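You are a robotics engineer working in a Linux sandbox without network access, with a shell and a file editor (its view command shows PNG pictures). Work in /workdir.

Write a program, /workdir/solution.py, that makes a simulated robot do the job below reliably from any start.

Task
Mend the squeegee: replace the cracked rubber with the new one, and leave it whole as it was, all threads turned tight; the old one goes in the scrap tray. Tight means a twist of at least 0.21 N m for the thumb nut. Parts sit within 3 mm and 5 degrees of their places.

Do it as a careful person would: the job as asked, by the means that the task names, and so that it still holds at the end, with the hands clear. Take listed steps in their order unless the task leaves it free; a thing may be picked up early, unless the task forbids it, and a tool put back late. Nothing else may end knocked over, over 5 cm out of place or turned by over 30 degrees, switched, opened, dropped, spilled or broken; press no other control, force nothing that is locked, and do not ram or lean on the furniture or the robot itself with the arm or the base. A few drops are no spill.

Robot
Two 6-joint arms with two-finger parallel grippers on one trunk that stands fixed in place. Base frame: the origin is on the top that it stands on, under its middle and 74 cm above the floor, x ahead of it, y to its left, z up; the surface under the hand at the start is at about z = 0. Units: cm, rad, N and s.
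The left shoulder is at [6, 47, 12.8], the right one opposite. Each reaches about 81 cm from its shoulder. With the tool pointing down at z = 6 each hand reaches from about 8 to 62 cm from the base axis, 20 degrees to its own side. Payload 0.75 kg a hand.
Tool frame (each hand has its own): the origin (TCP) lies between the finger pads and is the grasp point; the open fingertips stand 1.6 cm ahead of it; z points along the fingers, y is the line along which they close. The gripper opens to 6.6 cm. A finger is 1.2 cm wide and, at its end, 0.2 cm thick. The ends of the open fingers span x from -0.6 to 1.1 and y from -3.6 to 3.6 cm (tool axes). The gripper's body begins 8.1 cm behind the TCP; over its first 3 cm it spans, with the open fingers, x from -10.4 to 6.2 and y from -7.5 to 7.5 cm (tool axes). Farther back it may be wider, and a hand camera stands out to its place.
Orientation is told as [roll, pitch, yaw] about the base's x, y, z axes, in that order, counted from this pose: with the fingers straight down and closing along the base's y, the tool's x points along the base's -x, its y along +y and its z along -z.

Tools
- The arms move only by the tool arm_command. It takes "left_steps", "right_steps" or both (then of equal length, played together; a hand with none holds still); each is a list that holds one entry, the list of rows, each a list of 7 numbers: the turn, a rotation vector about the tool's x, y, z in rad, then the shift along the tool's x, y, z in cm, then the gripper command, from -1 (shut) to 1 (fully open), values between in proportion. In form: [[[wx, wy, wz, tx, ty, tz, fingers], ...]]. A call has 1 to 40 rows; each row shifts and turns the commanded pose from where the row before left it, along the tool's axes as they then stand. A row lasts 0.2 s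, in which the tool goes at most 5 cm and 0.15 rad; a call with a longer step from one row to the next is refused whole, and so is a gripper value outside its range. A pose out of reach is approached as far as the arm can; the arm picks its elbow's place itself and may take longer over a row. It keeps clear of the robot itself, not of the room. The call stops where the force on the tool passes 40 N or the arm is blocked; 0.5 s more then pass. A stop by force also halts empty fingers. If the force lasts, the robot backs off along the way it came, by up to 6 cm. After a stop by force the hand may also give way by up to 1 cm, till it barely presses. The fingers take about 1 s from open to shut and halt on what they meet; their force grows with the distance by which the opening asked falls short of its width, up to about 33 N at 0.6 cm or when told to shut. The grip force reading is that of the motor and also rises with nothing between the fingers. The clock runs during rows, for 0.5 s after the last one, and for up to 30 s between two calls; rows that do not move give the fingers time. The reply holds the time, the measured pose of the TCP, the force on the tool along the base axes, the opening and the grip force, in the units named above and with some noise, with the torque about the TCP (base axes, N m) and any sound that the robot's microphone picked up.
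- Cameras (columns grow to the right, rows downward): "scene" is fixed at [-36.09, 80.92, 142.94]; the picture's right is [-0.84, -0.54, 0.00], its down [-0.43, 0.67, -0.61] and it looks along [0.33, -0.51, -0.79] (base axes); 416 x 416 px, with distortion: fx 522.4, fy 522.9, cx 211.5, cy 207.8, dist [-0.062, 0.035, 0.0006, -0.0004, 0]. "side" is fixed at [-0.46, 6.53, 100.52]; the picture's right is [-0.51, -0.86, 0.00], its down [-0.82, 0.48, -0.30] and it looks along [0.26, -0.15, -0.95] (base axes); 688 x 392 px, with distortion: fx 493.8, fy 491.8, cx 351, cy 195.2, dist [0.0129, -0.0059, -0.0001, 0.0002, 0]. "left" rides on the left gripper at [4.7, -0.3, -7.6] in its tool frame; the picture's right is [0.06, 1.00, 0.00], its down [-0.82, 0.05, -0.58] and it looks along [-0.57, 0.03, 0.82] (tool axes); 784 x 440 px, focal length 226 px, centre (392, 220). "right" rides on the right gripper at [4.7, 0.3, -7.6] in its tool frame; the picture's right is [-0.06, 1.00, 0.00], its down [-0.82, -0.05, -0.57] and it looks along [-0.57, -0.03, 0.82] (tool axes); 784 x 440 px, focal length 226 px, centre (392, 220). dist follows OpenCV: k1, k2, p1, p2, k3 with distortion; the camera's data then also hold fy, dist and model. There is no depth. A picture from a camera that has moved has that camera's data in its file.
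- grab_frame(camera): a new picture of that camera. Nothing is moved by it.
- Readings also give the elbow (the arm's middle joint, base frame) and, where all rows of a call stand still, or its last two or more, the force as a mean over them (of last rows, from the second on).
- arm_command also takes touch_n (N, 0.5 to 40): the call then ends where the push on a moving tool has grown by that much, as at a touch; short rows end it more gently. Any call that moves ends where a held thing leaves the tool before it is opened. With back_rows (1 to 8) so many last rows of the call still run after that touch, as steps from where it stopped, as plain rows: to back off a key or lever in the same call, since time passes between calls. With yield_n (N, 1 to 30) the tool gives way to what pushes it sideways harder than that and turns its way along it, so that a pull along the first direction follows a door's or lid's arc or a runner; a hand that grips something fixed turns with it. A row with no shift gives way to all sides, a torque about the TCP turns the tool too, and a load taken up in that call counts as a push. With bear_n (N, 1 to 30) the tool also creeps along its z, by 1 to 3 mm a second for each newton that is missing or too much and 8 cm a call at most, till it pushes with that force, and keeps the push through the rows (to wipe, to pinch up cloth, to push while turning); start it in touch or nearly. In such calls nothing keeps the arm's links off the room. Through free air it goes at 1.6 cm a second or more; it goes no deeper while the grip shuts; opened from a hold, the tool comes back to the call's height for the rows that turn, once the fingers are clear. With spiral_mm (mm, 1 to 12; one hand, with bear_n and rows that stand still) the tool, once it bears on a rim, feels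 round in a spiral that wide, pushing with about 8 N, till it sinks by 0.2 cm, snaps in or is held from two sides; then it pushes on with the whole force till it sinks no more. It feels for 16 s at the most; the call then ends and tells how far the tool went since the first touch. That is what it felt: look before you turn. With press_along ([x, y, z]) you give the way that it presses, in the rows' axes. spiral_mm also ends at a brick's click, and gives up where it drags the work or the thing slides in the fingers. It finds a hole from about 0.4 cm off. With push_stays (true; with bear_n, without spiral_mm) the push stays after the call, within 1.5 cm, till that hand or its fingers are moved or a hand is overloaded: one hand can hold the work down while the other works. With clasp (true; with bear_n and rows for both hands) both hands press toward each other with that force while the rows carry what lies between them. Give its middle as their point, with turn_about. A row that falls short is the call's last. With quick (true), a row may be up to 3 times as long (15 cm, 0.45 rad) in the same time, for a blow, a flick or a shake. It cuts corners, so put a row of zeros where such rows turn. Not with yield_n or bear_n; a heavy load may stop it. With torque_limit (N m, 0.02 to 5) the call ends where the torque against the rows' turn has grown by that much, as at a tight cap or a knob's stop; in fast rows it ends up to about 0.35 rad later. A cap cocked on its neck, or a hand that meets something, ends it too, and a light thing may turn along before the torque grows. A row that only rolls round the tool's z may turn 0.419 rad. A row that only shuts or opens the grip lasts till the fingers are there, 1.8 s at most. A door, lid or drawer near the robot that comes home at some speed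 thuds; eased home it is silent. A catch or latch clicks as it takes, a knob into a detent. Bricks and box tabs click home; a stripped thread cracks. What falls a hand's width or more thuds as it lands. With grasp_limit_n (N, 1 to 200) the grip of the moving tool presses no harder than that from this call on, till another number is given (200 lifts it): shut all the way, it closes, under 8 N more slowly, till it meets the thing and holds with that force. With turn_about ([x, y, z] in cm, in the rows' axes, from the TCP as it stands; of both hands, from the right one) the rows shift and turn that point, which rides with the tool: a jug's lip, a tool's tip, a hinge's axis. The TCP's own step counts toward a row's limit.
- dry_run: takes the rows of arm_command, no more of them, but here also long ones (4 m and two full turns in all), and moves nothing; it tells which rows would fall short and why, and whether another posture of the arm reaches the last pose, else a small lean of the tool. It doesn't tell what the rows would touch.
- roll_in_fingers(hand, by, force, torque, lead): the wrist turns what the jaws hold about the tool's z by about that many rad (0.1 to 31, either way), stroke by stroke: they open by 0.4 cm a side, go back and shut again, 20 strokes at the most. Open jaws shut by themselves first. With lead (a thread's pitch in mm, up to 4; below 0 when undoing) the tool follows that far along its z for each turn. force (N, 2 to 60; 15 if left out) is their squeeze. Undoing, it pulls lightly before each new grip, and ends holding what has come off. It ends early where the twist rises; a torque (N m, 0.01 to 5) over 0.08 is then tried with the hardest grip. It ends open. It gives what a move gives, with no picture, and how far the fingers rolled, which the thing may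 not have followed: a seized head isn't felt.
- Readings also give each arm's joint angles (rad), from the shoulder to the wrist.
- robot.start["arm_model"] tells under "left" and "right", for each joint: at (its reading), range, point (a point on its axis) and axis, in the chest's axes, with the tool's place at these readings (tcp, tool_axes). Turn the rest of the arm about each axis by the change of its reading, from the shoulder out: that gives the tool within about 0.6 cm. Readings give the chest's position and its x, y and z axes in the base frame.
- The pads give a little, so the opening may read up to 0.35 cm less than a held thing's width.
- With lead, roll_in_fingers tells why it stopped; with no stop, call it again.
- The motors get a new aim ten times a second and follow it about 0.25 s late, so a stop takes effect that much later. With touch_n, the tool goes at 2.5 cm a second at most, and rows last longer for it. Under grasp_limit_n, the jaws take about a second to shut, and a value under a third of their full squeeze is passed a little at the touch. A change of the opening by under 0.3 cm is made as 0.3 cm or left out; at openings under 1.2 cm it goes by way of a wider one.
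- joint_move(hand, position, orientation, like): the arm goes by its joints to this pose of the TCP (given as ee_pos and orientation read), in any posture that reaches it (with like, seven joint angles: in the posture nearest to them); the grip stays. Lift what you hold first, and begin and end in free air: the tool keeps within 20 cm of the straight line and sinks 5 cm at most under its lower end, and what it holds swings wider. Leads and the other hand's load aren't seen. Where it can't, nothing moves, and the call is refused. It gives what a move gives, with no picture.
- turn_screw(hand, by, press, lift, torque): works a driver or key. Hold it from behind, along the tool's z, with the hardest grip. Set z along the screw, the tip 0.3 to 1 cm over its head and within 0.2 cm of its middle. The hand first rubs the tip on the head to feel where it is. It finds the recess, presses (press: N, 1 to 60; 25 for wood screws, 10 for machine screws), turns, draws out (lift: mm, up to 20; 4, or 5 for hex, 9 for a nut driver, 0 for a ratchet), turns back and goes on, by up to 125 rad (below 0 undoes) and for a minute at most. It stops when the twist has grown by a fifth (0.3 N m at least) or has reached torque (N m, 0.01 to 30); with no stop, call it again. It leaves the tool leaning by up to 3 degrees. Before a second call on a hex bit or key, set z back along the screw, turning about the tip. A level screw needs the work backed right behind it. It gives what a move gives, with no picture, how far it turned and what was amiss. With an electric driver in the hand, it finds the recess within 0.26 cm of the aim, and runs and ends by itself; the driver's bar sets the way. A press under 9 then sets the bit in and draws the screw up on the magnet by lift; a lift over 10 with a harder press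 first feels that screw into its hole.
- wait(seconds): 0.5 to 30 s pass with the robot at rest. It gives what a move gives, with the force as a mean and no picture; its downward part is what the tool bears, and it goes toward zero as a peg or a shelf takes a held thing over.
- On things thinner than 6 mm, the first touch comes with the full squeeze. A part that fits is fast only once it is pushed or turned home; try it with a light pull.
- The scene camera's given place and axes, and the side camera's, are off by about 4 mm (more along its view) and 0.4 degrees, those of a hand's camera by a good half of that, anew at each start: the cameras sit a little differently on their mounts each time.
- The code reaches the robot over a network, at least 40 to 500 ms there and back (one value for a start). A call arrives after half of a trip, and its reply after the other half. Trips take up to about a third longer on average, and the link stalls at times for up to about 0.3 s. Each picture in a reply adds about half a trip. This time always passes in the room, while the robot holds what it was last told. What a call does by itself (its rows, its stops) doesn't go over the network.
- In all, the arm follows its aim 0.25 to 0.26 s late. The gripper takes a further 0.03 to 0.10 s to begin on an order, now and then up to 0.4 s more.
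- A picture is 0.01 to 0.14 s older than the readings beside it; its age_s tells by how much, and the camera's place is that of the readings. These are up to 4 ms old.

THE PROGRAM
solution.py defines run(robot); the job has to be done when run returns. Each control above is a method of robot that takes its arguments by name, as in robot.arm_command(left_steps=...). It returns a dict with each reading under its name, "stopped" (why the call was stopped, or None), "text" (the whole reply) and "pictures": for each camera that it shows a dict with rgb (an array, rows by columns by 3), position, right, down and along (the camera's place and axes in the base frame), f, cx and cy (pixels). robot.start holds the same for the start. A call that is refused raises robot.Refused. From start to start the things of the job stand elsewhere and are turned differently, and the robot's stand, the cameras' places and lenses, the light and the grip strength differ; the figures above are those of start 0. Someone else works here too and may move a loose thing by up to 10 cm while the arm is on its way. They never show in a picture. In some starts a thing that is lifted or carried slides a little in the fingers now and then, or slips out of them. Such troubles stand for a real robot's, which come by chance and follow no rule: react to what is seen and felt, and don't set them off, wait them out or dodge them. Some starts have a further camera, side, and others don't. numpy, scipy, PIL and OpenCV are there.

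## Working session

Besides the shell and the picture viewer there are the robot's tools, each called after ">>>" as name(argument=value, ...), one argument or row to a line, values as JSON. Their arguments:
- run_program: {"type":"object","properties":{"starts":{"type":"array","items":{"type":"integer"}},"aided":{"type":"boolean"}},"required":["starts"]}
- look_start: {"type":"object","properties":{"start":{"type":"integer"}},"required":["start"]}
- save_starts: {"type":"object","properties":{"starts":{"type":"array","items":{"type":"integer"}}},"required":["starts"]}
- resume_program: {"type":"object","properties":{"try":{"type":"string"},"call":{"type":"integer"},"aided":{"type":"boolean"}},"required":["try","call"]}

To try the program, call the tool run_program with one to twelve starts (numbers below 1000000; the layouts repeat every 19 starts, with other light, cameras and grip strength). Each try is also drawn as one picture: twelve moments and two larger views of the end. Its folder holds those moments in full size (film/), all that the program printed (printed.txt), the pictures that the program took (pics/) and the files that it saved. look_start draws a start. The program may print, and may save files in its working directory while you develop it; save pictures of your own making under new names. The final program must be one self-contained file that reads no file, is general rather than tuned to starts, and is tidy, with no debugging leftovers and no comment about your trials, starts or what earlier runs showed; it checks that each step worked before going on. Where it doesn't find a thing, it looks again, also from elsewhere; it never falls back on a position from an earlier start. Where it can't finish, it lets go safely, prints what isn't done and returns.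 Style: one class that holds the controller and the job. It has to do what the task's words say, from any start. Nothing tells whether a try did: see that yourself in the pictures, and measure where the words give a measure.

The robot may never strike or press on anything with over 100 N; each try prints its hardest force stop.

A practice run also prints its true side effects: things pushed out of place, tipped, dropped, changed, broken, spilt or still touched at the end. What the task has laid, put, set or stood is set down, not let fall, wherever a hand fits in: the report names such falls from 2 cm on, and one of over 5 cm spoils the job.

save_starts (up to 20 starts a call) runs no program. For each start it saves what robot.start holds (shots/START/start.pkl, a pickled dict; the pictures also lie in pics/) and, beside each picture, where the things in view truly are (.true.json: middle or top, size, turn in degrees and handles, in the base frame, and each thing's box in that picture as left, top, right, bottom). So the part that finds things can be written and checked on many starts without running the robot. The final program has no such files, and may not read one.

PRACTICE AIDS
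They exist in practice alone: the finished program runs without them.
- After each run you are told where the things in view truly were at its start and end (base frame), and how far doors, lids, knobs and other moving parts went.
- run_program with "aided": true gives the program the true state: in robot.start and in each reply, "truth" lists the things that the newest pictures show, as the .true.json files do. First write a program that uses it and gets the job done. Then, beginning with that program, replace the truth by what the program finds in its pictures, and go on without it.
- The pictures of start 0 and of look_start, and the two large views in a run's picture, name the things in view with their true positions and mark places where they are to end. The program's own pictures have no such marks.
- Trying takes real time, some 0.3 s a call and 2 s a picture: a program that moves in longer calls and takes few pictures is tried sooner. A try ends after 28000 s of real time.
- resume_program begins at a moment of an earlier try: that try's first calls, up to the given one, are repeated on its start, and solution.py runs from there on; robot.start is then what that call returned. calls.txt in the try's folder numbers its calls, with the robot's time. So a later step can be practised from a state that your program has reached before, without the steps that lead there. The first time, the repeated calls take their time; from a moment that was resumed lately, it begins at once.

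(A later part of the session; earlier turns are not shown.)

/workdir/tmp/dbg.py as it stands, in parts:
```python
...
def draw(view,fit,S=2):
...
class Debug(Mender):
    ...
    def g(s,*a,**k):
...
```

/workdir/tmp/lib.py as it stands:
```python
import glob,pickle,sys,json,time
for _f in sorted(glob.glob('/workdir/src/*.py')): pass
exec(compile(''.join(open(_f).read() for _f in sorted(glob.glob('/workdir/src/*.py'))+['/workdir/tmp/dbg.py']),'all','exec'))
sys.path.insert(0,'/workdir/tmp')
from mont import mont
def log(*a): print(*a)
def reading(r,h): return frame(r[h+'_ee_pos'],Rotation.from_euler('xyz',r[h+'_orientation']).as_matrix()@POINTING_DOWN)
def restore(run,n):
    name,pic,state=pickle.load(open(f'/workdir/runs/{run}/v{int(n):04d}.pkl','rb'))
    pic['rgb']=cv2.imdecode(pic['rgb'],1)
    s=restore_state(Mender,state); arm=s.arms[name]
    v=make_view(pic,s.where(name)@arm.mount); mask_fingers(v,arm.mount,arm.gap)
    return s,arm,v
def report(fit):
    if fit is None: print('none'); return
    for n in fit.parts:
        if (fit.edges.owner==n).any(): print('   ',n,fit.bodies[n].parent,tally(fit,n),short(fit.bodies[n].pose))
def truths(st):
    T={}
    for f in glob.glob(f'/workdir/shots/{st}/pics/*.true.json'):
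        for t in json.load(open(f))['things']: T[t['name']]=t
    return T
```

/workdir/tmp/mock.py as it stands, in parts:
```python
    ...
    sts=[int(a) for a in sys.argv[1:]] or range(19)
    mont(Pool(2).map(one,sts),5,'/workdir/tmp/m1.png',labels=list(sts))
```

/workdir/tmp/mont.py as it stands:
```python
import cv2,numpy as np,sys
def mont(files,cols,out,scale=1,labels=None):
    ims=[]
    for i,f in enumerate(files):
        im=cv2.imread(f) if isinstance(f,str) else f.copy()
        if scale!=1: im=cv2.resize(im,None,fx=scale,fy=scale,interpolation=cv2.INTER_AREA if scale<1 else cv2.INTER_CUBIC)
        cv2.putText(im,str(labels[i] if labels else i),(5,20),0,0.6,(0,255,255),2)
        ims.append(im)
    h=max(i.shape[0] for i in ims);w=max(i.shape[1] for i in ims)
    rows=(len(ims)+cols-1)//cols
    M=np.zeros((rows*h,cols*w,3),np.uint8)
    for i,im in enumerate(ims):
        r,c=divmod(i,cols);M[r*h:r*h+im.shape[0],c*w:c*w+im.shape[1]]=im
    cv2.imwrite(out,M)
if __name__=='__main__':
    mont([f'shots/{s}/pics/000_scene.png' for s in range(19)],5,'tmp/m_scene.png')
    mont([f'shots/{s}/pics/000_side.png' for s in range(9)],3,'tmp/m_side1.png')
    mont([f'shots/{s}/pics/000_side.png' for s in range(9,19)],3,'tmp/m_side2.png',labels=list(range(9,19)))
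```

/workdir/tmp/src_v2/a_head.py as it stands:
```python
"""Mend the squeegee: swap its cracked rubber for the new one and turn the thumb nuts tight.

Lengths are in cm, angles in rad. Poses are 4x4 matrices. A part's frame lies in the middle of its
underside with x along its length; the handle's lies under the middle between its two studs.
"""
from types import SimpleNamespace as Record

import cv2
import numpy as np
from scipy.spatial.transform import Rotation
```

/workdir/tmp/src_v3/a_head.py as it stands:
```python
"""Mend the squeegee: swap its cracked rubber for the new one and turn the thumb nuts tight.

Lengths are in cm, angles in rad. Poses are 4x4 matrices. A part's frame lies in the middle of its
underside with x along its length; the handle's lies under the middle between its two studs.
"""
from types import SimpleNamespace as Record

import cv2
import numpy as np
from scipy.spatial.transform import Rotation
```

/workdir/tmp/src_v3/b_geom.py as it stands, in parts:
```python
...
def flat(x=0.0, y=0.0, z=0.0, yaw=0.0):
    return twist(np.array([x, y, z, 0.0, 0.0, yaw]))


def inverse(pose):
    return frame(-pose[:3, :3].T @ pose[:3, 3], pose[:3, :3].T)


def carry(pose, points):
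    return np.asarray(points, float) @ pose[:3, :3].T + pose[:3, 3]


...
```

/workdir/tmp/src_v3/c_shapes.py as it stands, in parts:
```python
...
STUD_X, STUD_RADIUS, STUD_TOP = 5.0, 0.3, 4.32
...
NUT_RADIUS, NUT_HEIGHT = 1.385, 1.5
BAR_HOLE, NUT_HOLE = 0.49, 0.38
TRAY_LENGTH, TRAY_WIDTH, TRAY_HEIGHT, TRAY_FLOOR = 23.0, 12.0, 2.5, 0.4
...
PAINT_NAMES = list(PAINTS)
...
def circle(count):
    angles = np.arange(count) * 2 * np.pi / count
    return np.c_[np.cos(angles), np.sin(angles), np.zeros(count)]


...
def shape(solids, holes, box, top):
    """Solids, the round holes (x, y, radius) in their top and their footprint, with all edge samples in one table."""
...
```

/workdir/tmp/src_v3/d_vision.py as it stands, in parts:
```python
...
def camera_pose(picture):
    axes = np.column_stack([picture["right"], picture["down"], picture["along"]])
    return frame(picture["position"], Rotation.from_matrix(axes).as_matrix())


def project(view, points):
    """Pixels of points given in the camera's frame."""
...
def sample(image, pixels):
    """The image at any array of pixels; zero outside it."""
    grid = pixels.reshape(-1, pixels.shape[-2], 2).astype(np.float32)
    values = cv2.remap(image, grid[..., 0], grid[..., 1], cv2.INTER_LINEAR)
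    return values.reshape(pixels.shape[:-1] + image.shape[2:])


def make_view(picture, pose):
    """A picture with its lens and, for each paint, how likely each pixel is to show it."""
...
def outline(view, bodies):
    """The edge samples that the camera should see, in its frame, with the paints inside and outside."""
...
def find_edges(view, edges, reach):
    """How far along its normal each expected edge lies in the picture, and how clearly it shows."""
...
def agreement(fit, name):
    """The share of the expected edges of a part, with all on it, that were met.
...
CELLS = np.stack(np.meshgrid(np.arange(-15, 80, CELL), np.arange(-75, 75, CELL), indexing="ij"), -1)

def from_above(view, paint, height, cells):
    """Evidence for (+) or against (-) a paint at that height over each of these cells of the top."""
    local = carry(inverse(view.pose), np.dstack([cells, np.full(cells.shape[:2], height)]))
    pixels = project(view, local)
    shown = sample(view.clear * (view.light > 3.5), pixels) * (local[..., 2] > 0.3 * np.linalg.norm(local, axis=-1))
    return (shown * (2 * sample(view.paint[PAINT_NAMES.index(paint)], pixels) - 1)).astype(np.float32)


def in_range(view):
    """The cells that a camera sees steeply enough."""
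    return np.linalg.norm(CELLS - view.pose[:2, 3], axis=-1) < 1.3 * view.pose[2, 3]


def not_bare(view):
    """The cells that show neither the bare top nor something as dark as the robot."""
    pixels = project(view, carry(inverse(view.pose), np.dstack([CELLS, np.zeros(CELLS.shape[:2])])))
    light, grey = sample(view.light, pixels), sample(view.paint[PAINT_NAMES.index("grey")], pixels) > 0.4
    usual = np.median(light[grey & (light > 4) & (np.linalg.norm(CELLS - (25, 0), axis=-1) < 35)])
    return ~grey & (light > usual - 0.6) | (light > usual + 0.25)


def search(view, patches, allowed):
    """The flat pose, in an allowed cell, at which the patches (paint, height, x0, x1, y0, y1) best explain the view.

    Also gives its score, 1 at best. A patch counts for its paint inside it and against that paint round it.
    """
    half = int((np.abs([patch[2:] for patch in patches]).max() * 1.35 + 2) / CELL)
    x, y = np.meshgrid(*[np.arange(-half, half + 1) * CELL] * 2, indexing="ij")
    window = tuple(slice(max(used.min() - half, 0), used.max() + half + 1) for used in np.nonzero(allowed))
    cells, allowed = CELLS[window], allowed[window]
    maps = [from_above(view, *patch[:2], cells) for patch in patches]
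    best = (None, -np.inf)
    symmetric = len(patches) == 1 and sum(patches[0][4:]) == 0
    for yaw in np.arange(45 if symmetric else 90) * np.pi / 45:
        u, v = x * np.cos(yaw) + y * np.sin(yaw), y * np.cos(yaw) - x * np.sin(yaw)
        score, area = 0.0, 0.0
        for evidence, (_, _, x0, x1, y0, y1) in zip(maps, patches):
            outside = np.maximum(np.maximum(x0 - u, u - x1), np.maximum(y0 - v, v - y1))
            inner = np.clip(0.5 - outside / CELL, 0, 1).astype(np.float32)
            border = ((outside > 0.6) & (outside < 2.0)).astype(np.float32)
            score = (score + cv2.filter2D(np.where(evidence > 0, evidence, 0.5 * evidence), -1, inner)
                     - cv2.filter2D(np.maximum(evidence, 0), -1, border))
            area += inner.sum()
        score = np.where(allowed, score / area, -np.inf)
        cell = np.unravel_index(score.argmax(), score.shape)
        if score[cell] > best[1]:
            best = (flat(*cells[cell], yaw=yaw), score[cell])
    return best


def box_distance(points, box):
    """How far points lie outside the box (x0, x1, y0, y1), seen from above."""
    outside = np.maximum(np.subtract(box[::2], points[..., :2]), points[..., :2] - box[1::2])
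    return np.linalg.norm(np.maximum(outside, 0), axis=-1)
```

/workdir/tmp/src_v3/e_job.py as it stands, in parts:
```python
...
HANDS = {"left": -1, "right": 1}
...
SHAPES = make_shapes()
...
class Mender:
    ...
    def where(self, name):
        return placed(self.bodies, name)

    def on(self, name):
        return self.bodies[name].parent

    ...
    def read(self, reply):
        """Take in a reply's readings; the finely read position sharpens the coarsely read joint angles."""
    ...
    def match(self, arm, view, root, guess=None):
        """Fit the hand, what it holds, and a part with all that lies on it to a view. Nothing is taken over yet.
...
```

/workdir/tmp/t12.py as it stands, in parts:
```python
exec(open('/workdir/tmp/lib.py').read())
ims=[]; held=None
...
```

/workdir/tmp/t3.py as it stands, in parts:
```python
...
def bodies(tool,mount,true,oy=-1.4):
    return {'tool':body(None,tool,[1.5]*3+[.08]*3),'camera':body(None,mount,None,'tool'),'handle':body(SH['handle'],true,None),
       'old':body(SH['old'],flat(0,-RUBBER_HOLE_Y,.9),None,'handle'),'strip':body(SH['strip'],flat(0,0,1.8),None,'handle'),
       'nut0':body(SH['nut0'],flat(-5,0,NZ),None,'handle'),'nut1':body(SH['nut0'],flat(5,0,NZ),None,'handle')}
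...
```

```bash
cd /workdir && cat > tmp/zoom.py <<'E'
exec(open('/workdir/tmp/lib.py').read())
ims=[]
for p in sys.argv[2:]:
    run=sys.argv[1]
    if '/' in p: run,p=p.split('/')
    n,root=p.split(':') if ':' in p else (p,'handle')
    s,arm,v=restore(run,n)
    fit=s.match(arm,v,s.root(root)); print(p); report(fit); im=draw(v,fit,6); ims.append(im[170*6:300*6,330*6:460*6])
mont(ims,2 if len(ims)>1 else 1,'/workdir/tmp/m1.png',0.8 if len(ims)>1 else 1,labels=sys.argv[2:])
E
python tmp/zoom.py 016_start9 313:nut0 316:nut0 331 345
```

```text
313:nut0
    nut0 None 0/0+69/71 [33.88, -10.87, -0.0, -0.0, -0.0, -90.95]
316:nut0
    nut0 right 0/0+43/47 [0.15, -0.03, 2.12, 179.89, -2.32, -179.99]
331
    handle None 30/31+0/0 [20.14, -10.56, 0.0, -0.14, 0.05, -83.4]
    new handle 45/45+0/0 [-0.0, -1.38, 0.88, 0.03, -0.06, -0.08]
    strip handle 38/38+0/0 [0.0, -0.02, 1.81, 0.01, 0.03, 0.18]
    nut0 right 0/0+47/47 [0.35, 0.02, 1.86, -179.49, -4.77, -179.99]
345
    handle None 30/31+0/0 [20.15, -10.52, 0.0, -0.15, 0.05, -83.47]
    new handle 45/45+0/0 [-0.0, -1.38, 0.88, 0.03, -0.07, -0.07]
    strip handle 37/37+1/1 [-0.0, -0.03, 1.81, 0.01, 0.04, 0.14]
    nut0 right 0/0+46/46 [0.36, 0.02, 1.89, -179.16, -6.82, 179.98]
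```

View /workdir/tmp/m1.png

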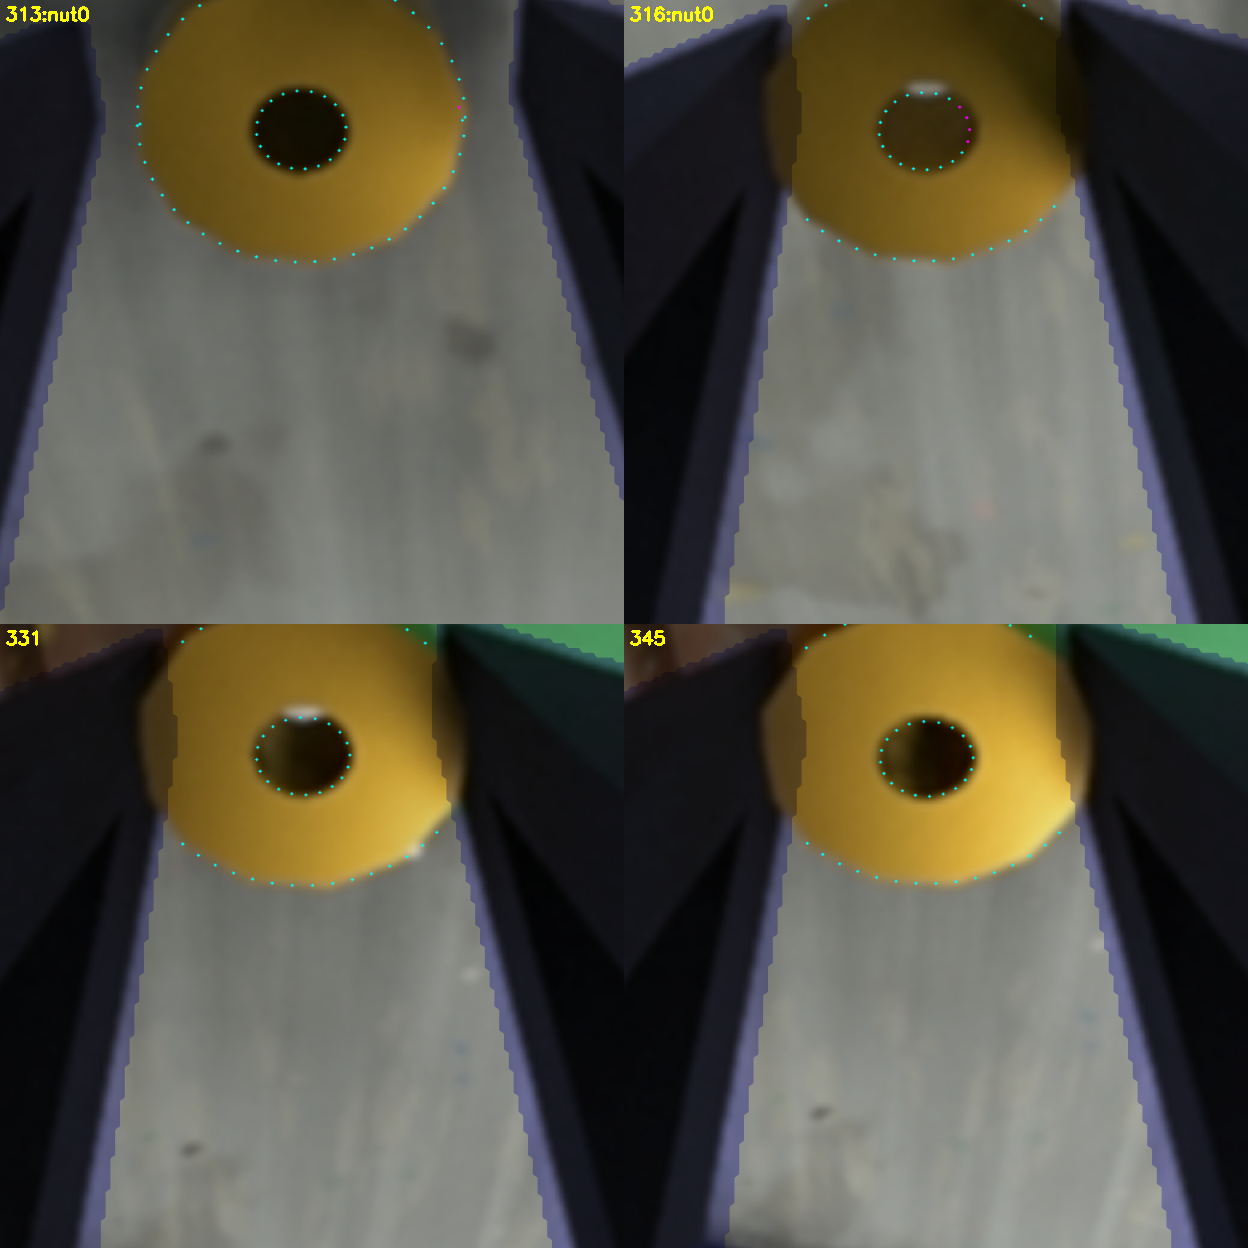

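```bash
cd /workdir && cat > tmp/bias.py <<'E'
exec(open('/workdir/tmp/lib.py').read())
import collections
acc=collections.defaultdict(list)
for run in sys.argv[1:]:
    for f in sorted(glob.glob(f'/workdir/runs/{run}/v*.pkl'))[::2]:
        n=int(f[-8:-4]); s,arm,v=restore(run,n)
        tool=s.where(arm.name)
        roots=[r for r in SHAPES if s.on(r) is None and r in s.seen and np.linalg.norm(s.where(r)[:2,3]-tool[:2,3])<8]
        root=min(roots,key=lambda r:np.linalg.norm(s.where(r)[:2,3]-tool[:2,3])) if roots else arm.name
        fit=s.match(arm,v,root)
        if fit is None: continue
        e=outline(v,fit.bodies)
        if len(e.point)==0: continue
        sh,sc=find_edges(v,e,3)
        for p in fit.parts:
            par=fit.bodies[p].parent; par='hand' if par in HANDS else par
            for k,m in (('hole',e.hole),('long',~e.hole&e.lengthwise),('other',~e.hole&~e.lengthwise)):
                m=m&(e.owner==p)&(sc>0.2)&(abs(sh)<2)
                if m.sum()>=8 and agreement(fit,p)>.5 and e.point[m,2].mean()<16:
                    acc[(p[:3] if 'nut' in p else p,str(par),k,run)].append((sh[m]*e.point[m,2]/v.fx).mean())
keys=sorted({k[:3] for k in acc})
for k in keys: print(k,[f'{np.mean(acc[k+(r,)])*10:+.2f}±{np.std(acc[k+(r,)])*10:.2f}({len(acc[k+(r,)])})' for r in sys.argv[1:] if acc[k+(r,)]])
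E
time OMP_NUM_THREADS=1 python tmp/bias.py 016_start0 016_start9 016_start3
```

```text
Traceback (most recent call last):
  File "/workdir/tmp/bias.py", line 10, in <module>
    fit=s.match(arm,v,root)
  File "all", line 838, in match
  File "all", line 402, in fit_scene
  File "all", line 356, in outline
ValueError: not enough values to unpack (expected 7, got 0)

real	0m0.348s
user	0m0.297s
sys	0m0.040s
```

```bash
cd /workdir && sed -i 's/        fit=s.match(arm,v,root)/        if root==arm.name and not s.held_by(arm): continue\n        fit=s.match(arm,v,root)/' tmp/bias.py && time OMP_NUM_THREADS=1 python tmp/bias.py 016_start0 016_start9 016_start3
```

```text
('handle', 'None', 'long') ['+0.01±0.03(40)', '-0.01±0.02(52)', '-0.00±0.01(37)']
('handle', 'None', 'other') ['+0.05±0.09(27)', '+0.04±0.06(31)', '+0.02±0.06(34)']
('new', 'None', 'hole') ['+0.12±0.00(1)', '+0.11±0.00(1)', '+0.08±0.00(1)']
('new', 'None', 'long') ['+0.03±0.00(1)', '-0.01±0.00(1)', '-0.04±0.00(1)']
('new', 'None', 'other') ['-0.02±0.00(1)', '+0.01±0.00(1)', '+0.00±0.00(1)']
('new', 'hand', 'hole') ['+0.29±0.01(4)', '+0.26±0.01(3)', '+0.23±0.03(5)']
('new', 'hand', 'long') ['+0.02±0.02(4)', '+0.04±0.01(3)', '+0.03±0.01(5)']
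('new', 'hand', 'other') ['+0.03±0.04(4)', '-0.05±0.02(3)', '-0.02±0.02(5)']
('new', 'handle', 'hole') ['+0.73±0.00(1)', '+0.40±0.03(2)', '+0.43±0.00(1)']
('new', 'handle', 'long') ['-0.01±0.01(20)', '-0.03±0.08(23)', '+0.01±0.01(18)']
('new', 'handle', 'other') ['+0.06±0.00(6)', '+0.00±0.06(15)', '+0.03±0.03(9)']
('nut', 'None', 'hole') ['-0.26±0.10(3)', '-0.21±0.07(3)', '-0.30±0.09(4)']
('nut', 'None', 'other') ['-0.01±0.04(3)', '-0.01±0.01(3)', '-0.03±0.01(4)']
('nut', 'hand', 'hole') ['-0.31±0.11(6)', '-0.24±0.03(23)', '-0.33±0.05(8)']
('nut', 'hand', 'other') ['+0.01±0.03(10)', '-0.02±0.01(23)', '-0.01±0.02(10)']
('nut', 'handle', 'hole') ['-0.10±0.27(28)', '-0.05±0.28(34)', '-0.11±0.22(33)']
('nut', 'handle', 'other') ['-0.02±0.07(28)', '-0.00±0.06(34)', '-0.00±0.05(33)']
('old', 'None', 'hole') ['+0.16±0.00(1)', '+0.04±0.00(1)']
('old', 'None', 'long') ['-0.00±0.00(1)', '-0.06±0.00(1)']
('old', 'None', 'other') ['-0.02±0.00(1)', '-0.01±0.00(1)']
('old', 'hand', 'hole') ['+0.19±0.00(2)', '+0.28±0.05(3)', '+0.21±0.02(3)']
('old', 'hand', 'long') ['+0.02±0.01(2)', '+0.04±0.03(3)', '+0.03±0.01(3)']
('old', 'hand', 'other') ['+0.03±0.10(2)', '-0.01±0.07(3)', '-0.06±0.01(3)']
('old', 'handle', 'hole') ['+0.20±0.00(1)', '+0.16±0.00(1)', '+0.28±0.00(1)']
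('old', 'handle', 'long') ['-0.01±0.03(7)', '-0.02±0.03(6)', '-0.02±0.04(6)']
('old', 'handle', 'other') ['-0.02±0.01(4)', '-0.01±0.05(3)', '-0.00±0.00(4)']
('strip', 'None', 'hole') ['+0.08±0.00(1)', '+0.24±0.00(1)', '+0.08±0.00(2)']
('strip', 'None', 'long') ['-0.02±0.00(1)', '+0.04±0.00(1)', '-0.03±0.00(2)']
('strip', 'hand', 'hole') ['+0.15±0.05(4)', '+0.04±0.03(4)', '+0.02±0.07(5)']
('strip', 'hand', 'long') ['+0.01±0.03(4)', '-0.05±0.02(4)', '-0.04±0.02(5)']
('strip', 'hand', 'other') ['-0.01±0.00(1)', '-0.05±0.00(1)']
('strip', 'handle', 'hole') ['-0.06±0.08(2)', '-0.12±0.00(1)', '-0.07±0.05(5)']
('strip', 'handle', 'long') ['+0.06±0.04(31)', '+0.06±0.04(47)', '+0.04±0.04(32)']
('strip', 'handle', 'other') ['-0.00±0.02(16)', '-0.02±0.03(19)', '-0.01±0.02(20)']
('tray', 'None', 'long') ['-0.04±0.03(2)', '-0.04±0.02(2)', '-0.02±0.01(2)']
real	0m17.529s
user	0m17.311s
sys	0m0.188s
```

```bash
cd /workdir && sed -i 's/BAR_HOLE, NUT_HOLE = 0.49, 0.38/BAR_HOLE, NUT_HOLE = 0.475, 0.41/' src/c_shapes.py && for s in 0 9 3; do grep -A1 "== sight right strip\|== sight left strip" runs/016_start$s/log.txt | grep grab | tr '\n' ' '; echo; done; cat > tmp/raw.py <<'E'
exec(open('/workdir/tmp/lib.py').read())
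ims=[]
for p in sys.argv[2:]:
    run=sys.argv[1]
    if '/' in p: run,p=p.split('/')
    name,pic,state=pickle.load(open(f'/workdir/runs/{run}/v{int(p):04d}.pkl','rb'))
    ims.append(cv2.imdecode(pic['rgb'],1)[...,::-1].copy())
mont(ims,2 if len(ims)>1 else 1,'/workdir/tmp/m1.png',1,labels=sys.argv[2:])
E
python tmp/raw.py 016_start0 258 295 016_start9/270 016_start9/264 016_start3/288 016_start3/300
```

```text
#258 grab right 
#270 grab right 
#288 grab right #300 grab right #303 grab right Traceback (most recent call last):
  File "/workdir/tmp/raw.py", line 6, in <module>
    name,pic,state=pickle.load(open(f'/workdir/runs/{run}/v{int(p):04d}.pkl','rb'))
                               ~~~~^^^^^^^^^^^^^^^^^^^^^^^^^^^^^^^^^^^^^^^^^^^^^^^
FileNotFoundError: [Errno 2] No such file or directory: '/workdir/runs/016_start9/v0264.pkl'
```

View /workdir/tmp/m1.png

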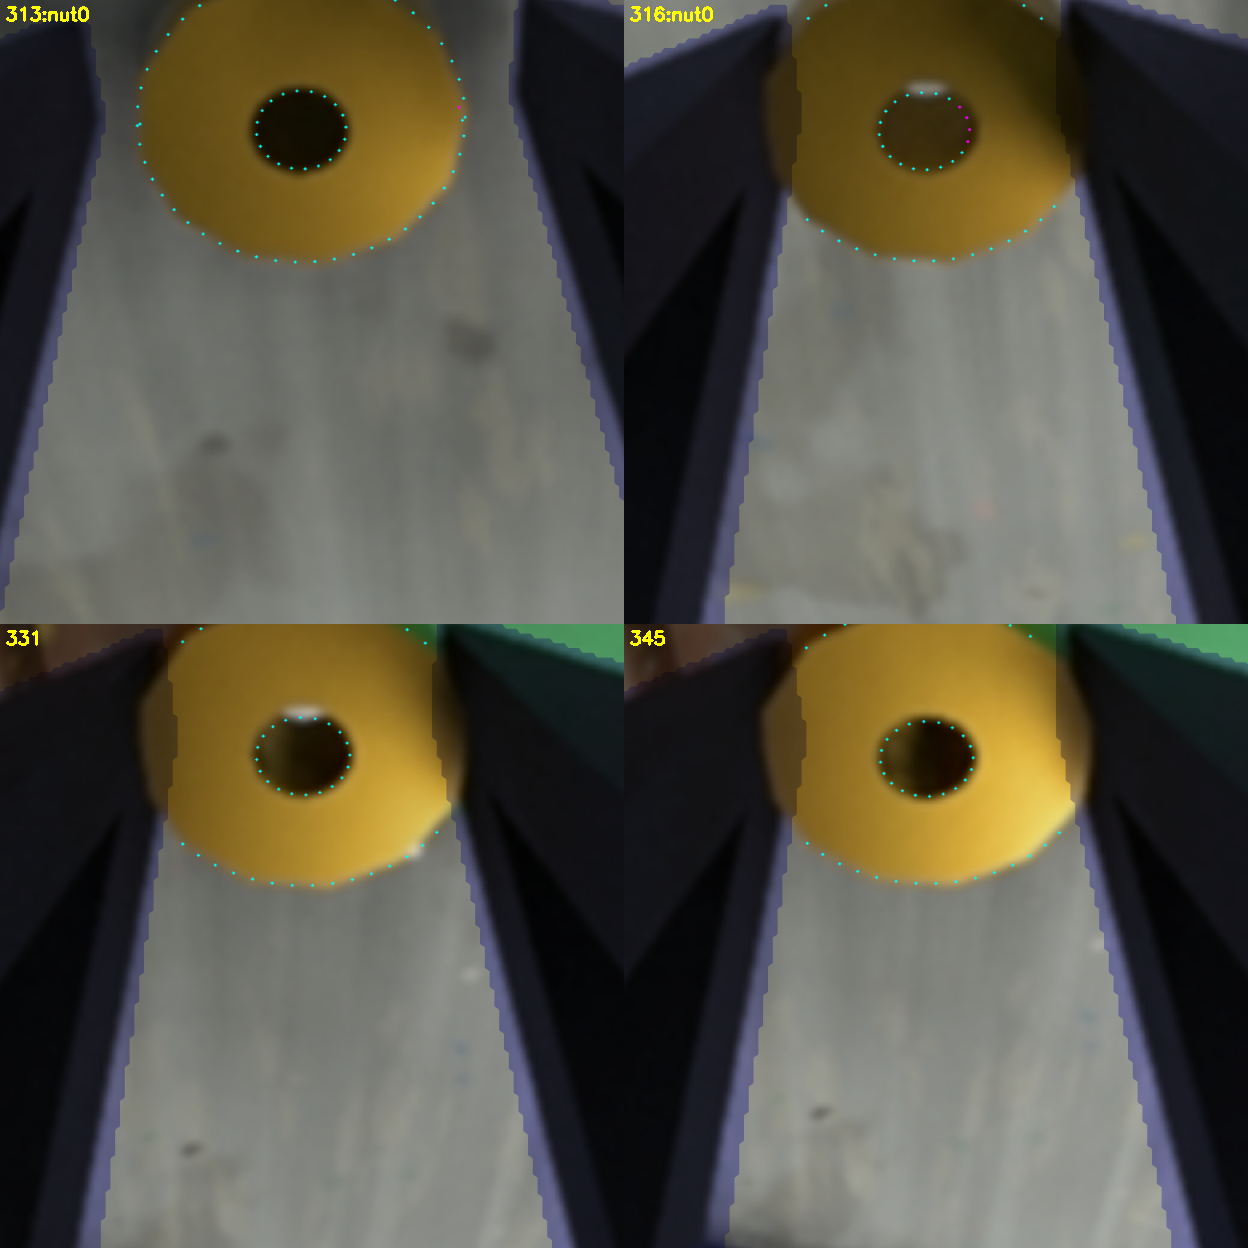

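```bash
cd /workdir && python tmp/raw.py 016_start0 258 295 016_start9/270 016_start9/308 016_start3/288 016_start3/300 && echo ok
```

```text
ok
```

View /workdir/tmp/m1.png

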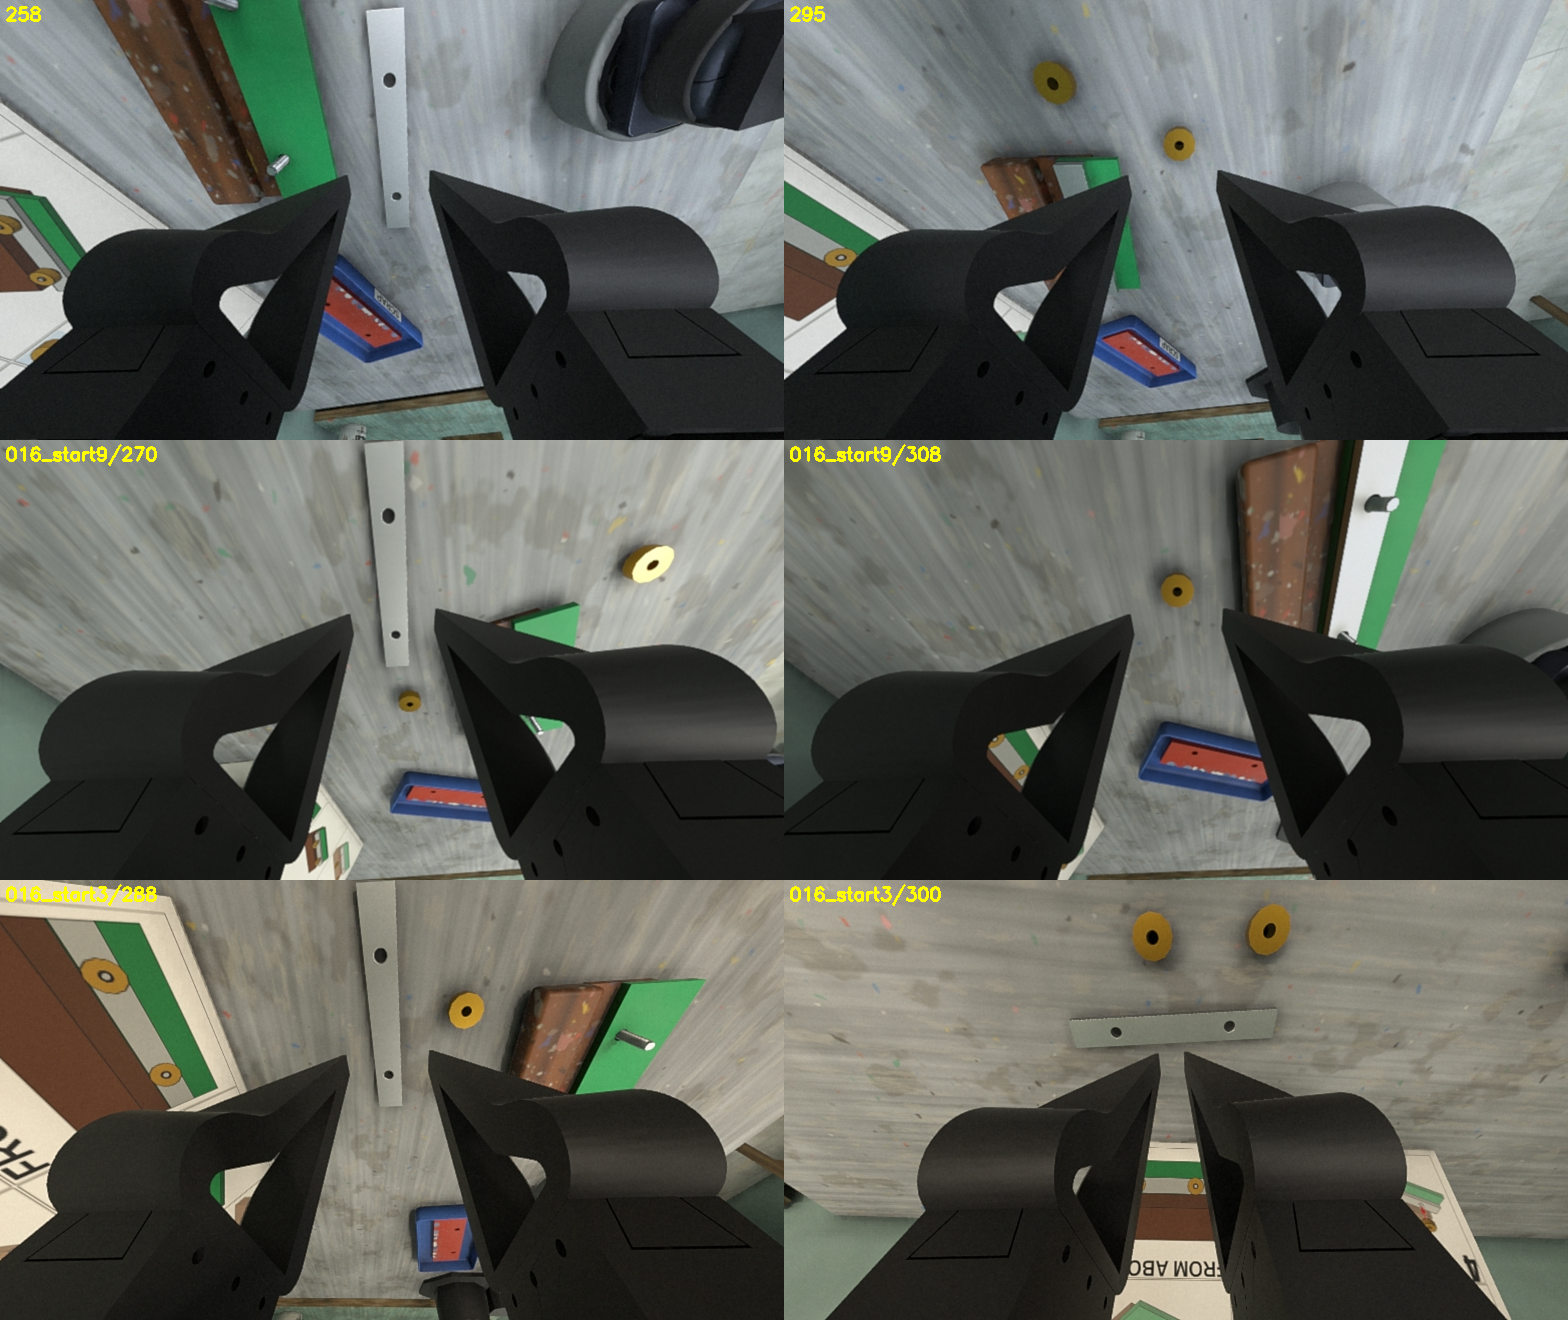

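```bash
cd /workdir && python - <<'E'
p='src/d_vision.py'; s=open(p).read()
old=s[s.index("def from_above(view, paint, height, cells):"):s.index("def in_range(view):")]
new='''def from_above(view, image, height, cells):
    """A layer of a view as it lies at that height over these cells of the top; zero where they are hidden."""
    local = carry(inverse(view.pose), np.dstack([cells, np.full(cells.shape[:2], height)]))
    ahead = local[..., 2] > 0.3 * np.linalg.norm(local, axis=-1)
    return sample((image * view.clear).astype(np.float32), project(view, local)) * ahead


def evidence_for(view, paint):
    """For each pixel, how much it speaks for (+) or against (-) a paint."""
    return (2 * view.paint[PAINT_NAMES.index(paint)] - 1) * (view.light > 3.5)


def window_round(allowed, margin):
    return tuple(slice(max(used.min() - margin, 0), used.max() + margin + 1) for used in np.nonzero(allowed))


'''
s=s.replace(old,new)
s=s.replace('''    window = tuple(slice(max(used.min() - half, 0), used.max() + half + 1) for used in np.nonzero(allowed))
    cells, allowed = CELLS[window], allowed[window]
    maps = [from_above(view, *patch[:2], cells) for patch in patches]
''','''    cells, allowed = (grid[window_round(allowed, half)] for grid in (CELLS, allowed))
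    maps = [from_above(view, evidence_for(view, paint), height, cells) for paint, height, *_ in patches]
''')
s=s.replace('''    pixels = project(view, carry(inverse(view.pose), np.dstack([CELLS, np.zeros(CELLS.shape[:2])])))
    light, grey = sample(view.light, pixels), sample(view.paint[PAINT_NAMES.index("grey")], pixels) > 0.4
''','''    light, grey = from_above(view, view.light, 0.0, CELLS), from_above(view, evidence_for(view, "grey"), 0.0, CELLS) > -0.2
''')
s=s.replace('''def box_distance(points, box):''','''def search_holes(view, height, allowed):
    """Like `search`, for a bar as grey as the top: the best pair of dark spots as far apart as the studs."""
    cells, allowed = (cv2.resize(grid[window_round(allowed, 12)].astype(np.float32), None, fx=4, fy=4) for grid in (CELLS, allowed))
    light, grey = (from_above(view, layer, height, cells) for layer in (view.light, view.paint[PAINT_NAMES.index("grey")]))
    ring = cv2.circle(np.zeros((15, 15), np.uint8), (7, 7), 7, 1)
    depth = np.where((cv2.erode(grey, ring) > 0.3) & (light > 2), cv2.erode(light, ring) - cv2.blur(light, (3, 3)), 0)
    spots = np.argwhere((depth > 0.12) & (depth == cv2.dilate(depth, np.ones((9, 9), np.uint8))))
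    best = (None, -np.inf)
    for pair in combinations(spots, 2):
        rows, columns = np.transpose(pair)
        first, second = cells[rows, columns]
        score = 1.5 * min(*depth[rows, columns], 0.6) - (np.linalg.norm(second - first) - 2 * STUD_X) ** 2 / 2
        if score > best[1] and allowed[rows.sum() // 2, columns.sum() // 2] > 0.5:
            best = (flat(*(first + second) / 2, yaw=np.arctan2(*(second - first)[::-1])), score)
    return best


def box_distance(points, box):''')
open(p,'w').write(s)
p='src/a_head.py'; s=open(p).read()
s=s.replace("from types import","from itertools import combinations\nfrom types import")
open(p,'w').write(s)
E
cat > tmp/t13.py <<'E'
exec(open('/workdir/tmp/lib.py').read())
from PIL import Image
allowed=(CELLS[..., 0] > -5) & (CELLS[..., 0] < 68) & (abs(CELLS[..., 1]) < 65)
for run in sys.argv[1:]:
    out=[];true=None
    for f in sorted(glob.glob(f'/workdir/runs/{run}/v*.pkl')):
        n=int(f[-8:-4]); s,arm,v=restore(run,n)
        if s.on('strip') is not None:
            if n%5: continue
            P=None
        else: P=true=s.where('strip')
        t=time.time(); g,sc=search_holes(v,0.8,allowed&in_range(v))
        vis='-'
        if P is not None:
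            h=carry(inverse(v.pose)@P,[(5,0,.8),(-5,0,.8)]); vis=int((sample(v.clear,project(v,h)[None]).min()>.9)&(h[:,2].min()>3))
        if sc>0.1 or vis==1: out.append(f'{n}:v{vis}:{sc:.2f}:'+('none' if g is None else f'{np.linalg.norm(g[:2,3]-P[:2,3]):.1f}' if P is not None else str(g[:2,3].round())))
    print(run,' '.join(out),round(time.time()-t,2))
    for f in sorted(glob.glob(f'/workdir/runs/{run}/pics/*_s*.png')):
        pic=json.load(open(f[:-4]+'.json')); pic['rgb']=np.array(Image.open(f).convert('RGB'))
        v=make_view(pic,camera_pose(pic)); g,sc=search_holes(v,0.8,allowed&in_range(v))
        print('   ',f.split('/')[-1],round(sc,2),g is not None and round(np.linalg.norm(g[:2,3]-true[:2,3]),1),end='')
    print()
E
OMP_NUM_THREADS=1 python tmp/t13.py 016_start0 016_start9 016_start3 015_start9 2>&1 | cut -c1-1200
```

```text
016_start0 193:v1:0.90:0.2 211:v0:0.20:19.1 217:v0:0.20:19.0 232:v1:-inf:none 233:v1:-inf:none 258:v1:0.90:0.1 261:v1:0.90:0.3 264:v1:0.89:0.2 0.06
    000_scene.png -12.09 43.8    000_side.png 0.25 32.9    001_scene.png -12.1 43.8    002_side.png 0.19 45.7    007_scene.png -51.22 64.1    008_side.png 0.13 33.3    013_scene.png -12.58 51.2    014_side.png 0.3 39.0    109_scene.png 0.26 17.5    110_side.png 0.46 18.5    194_scene.png -13.64 51.3    195_side.png 0.05 39.7    218_scene.png -13.64 51.3    219_side.png 0.79 12.0    468_scene.png -11.02 51.1    469_side.png 0.19 39.1
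016_start9 186:v1:0.90:0.3 229:v0:0.16:56.5 235:v0:0.17:56.5 270:v1:0.90:0.1 273:v1:0.90:0.2 275:v1:0.90:0.1 0.63
    000_scene.png 0.44 17.7    000_side.png 0.19 13.8    001_scene.png 0.29 17.7    002_side.png -0.04 43.7    007_scene.png 0.2 70.3    008_side.png 0.12 51.1    013_scene.png 0.41 40.5    014_side.png 0.22 19.4    102_scene.png 0.18 27.1    103_side.png 0.25 42.8    185_scene.png 0.44 20.8    186_side.png 0.25 42.9    209_scene.png 0.23 30.0    210_side.png -0.12 43.7    235_scene.png 0.9 1.2    236_side.png 0.68 0.3
016_start3 195:v1:0.90:0.2 247:v1:0.90:0.1 288:v1:0.90:0.3 291:v1:0.90:0.2 293:v1:0.90:0.2 300:v1:0.90:0.1 303:v1:0.90:0.2 306:v1:0.90:0.2 308:v1:0.90:0.2 0.01
    000_scene.png -2.87 26.7    000_side.png 0.26 81.9    001_scene.png -2.88 26.7    002_side.png 0.32 81.9    007_scene.png -11.13 20.4    008_side.png 0.31 44.5    013_scene.png -26.88 22.6    014_side.png 0.24 12.2    107_scene.png 0.19 26.0    108_side.png -0.06 73.9    193_scene.png 0.13 19.2    194_side.png 0.24 79.5    220_scene.png 0.18 16.2    221_side.png 0.22 79.5    245_scene.png -5.67 11.8    246_side.png 0.58 0.4
015_start9 187:v1:0.90:0.0 272:v1:0.68:0.5 275:v1:0.90:0.0 296:v1:0.75:0.4 299:v1:0.90:0.0 320:v1:0.76:0.4 323:v1:0.90:0.1 344:v1:0.66:0.4 347:v1:0.90:0.0 370:v1:0.75:0.5 373:v1:0.90:0.0 394:v1:0.75:0.4 397:v1:0.90:0.1 420:v1:0.77:0.5 423:v1:0.89:0.1 444:v1:0.68:0.4 447:v1:0.90:0.1 470:v1:0.74:0.5 473:v1:0.90:0.0 0.03
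    000_scene.png 0.44 18.7    000_side.png 0.19 16.6    001_scene.png 0.29 18.6    002_side.png -0.04 44.6    007_scene.png 0.23 68.1    008_side.png 0.2 49.8    013_scene.png 0.45 40.3    014_side.png 0.17 79.5    103_scene.png 0.26 31.1    104_side.png 0.18 41.8    186_scene.png 0.27 16.5    187_side.png -0.03 44.7    210_scene.png 0.18 26.0    211_side.png -0.1 44.7    236_scene.png 0.73 1.2    237_side.png 0.62 0.4    306_scene.png 0.9 1.3    307_side.png 0.65 0.4    309_scene.png 0.9 1.3    310_side.png 0.66 0.4    331_scene.png 0.9 1.3    332_side.png 0.69 0.4    334_scene.png 0.9 1.3    335_side.png 0.65 0.4    356_scene.png 0.9 1.3    357_side.png 0.66 0.4    359_scene.png 0.9 1.3    360_side.png 0.65 0.4    381_scene.png 0.9 1.3    382_side.png 0.67 0.4    384_scene.png 0.9 1.3    385_side.png 0.64 0.4    408_scene.png 0.9 1.3    409_side.png 0.31 78.4    411_scene.png 0.9 1.3    412_side.png 0.66 0.4    433_scene.png 0.9 1.3    434_side.png 0.29 78.3    436_scene.png 0.9 1.3    437_side.png 0.66 0.4    460_scene.png 0.9 1.3    461_side.png 0.17 78.4    463_scene.png 0.9 1.3    464_side.png 0.64 0.4    485_scene.png 0.9 1.3    486_side.png 0.43 78.5    488_scene.png 0.9 1
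```

```bash
cd /workdir && sed -i 's/score = 1.5 \* min(\*depth\[rows, columns\], 0.6) - (np.linalg.norm(second - first) - 2 \* STUD_X) \*\* 2 \/ 2/score = min(*depth[rows, columns], 0.6) - (np.linalg.norm(second - first) - 2 * STUD_X) ** 2 \/ 3/' src/d_vision.py && ls shots | tr '\n' ' ' && cat > tmp/t14.py <<'E'
exec(open('/workdir/tmp/lib.py').read())
ims=[];lab=[]
for st in range(int(sys.argv[1]),int(sys.argv[2])):
    S=pickle.load(open(f'/workdir/shots/{st}/start.pkl','rb'))
    for cam in ('scene','side'):
        if cam not in S['pictures']: continue
        pic=S['pictures'][cam]; v=make_view(pic,camera_pose(pic))
        im=np.dstack([from_above(v,v.rgb[...,c],0.0,CELLS) for c in (2,1,0)]).astype(np.uint8)
        nb=not_bare(v); im2=im.copy(); im2[nb]=im2[nb]*.5+np.array([127,0,127])
        if cam==sys.argv[3]: ims.append(np.ascontiguousarray((im2 if len(sys.argv)>4 else im)[::-1,::-1])); lab.append(str(st))
mont(ims,5,'/workdir/tmp/m1.png',1,labels=lab)
E
python tmp/t14.py 0 19 scene
```

```text
0 1 10 11 12 13 14 15 16 17 18 2 3 4 5 6 7 8 9 
```

View /workdir/tmp/m1.png

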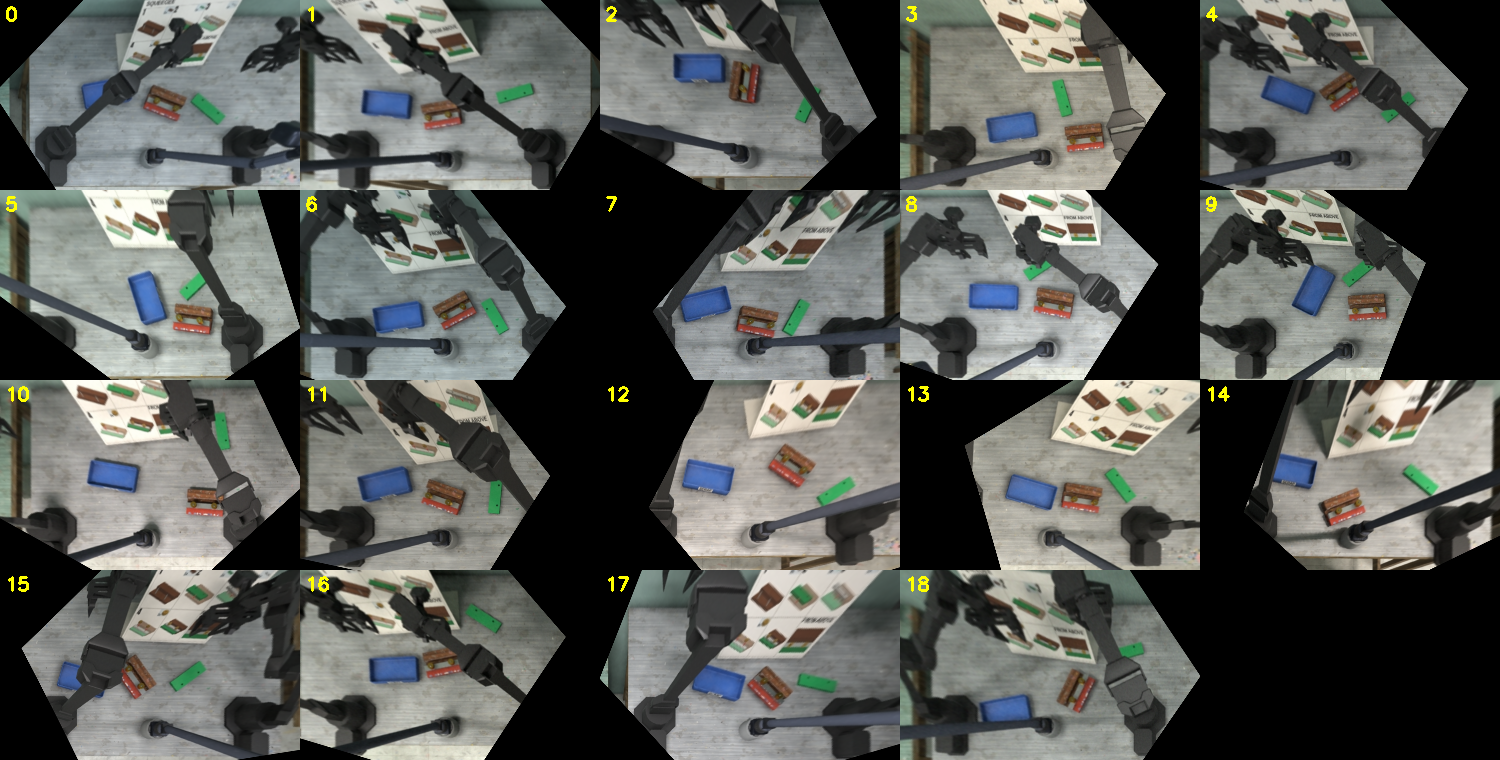

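```bash
cd /workdir && python tmp/t14.py 0 19 scene m
```

```text
(no output)
```

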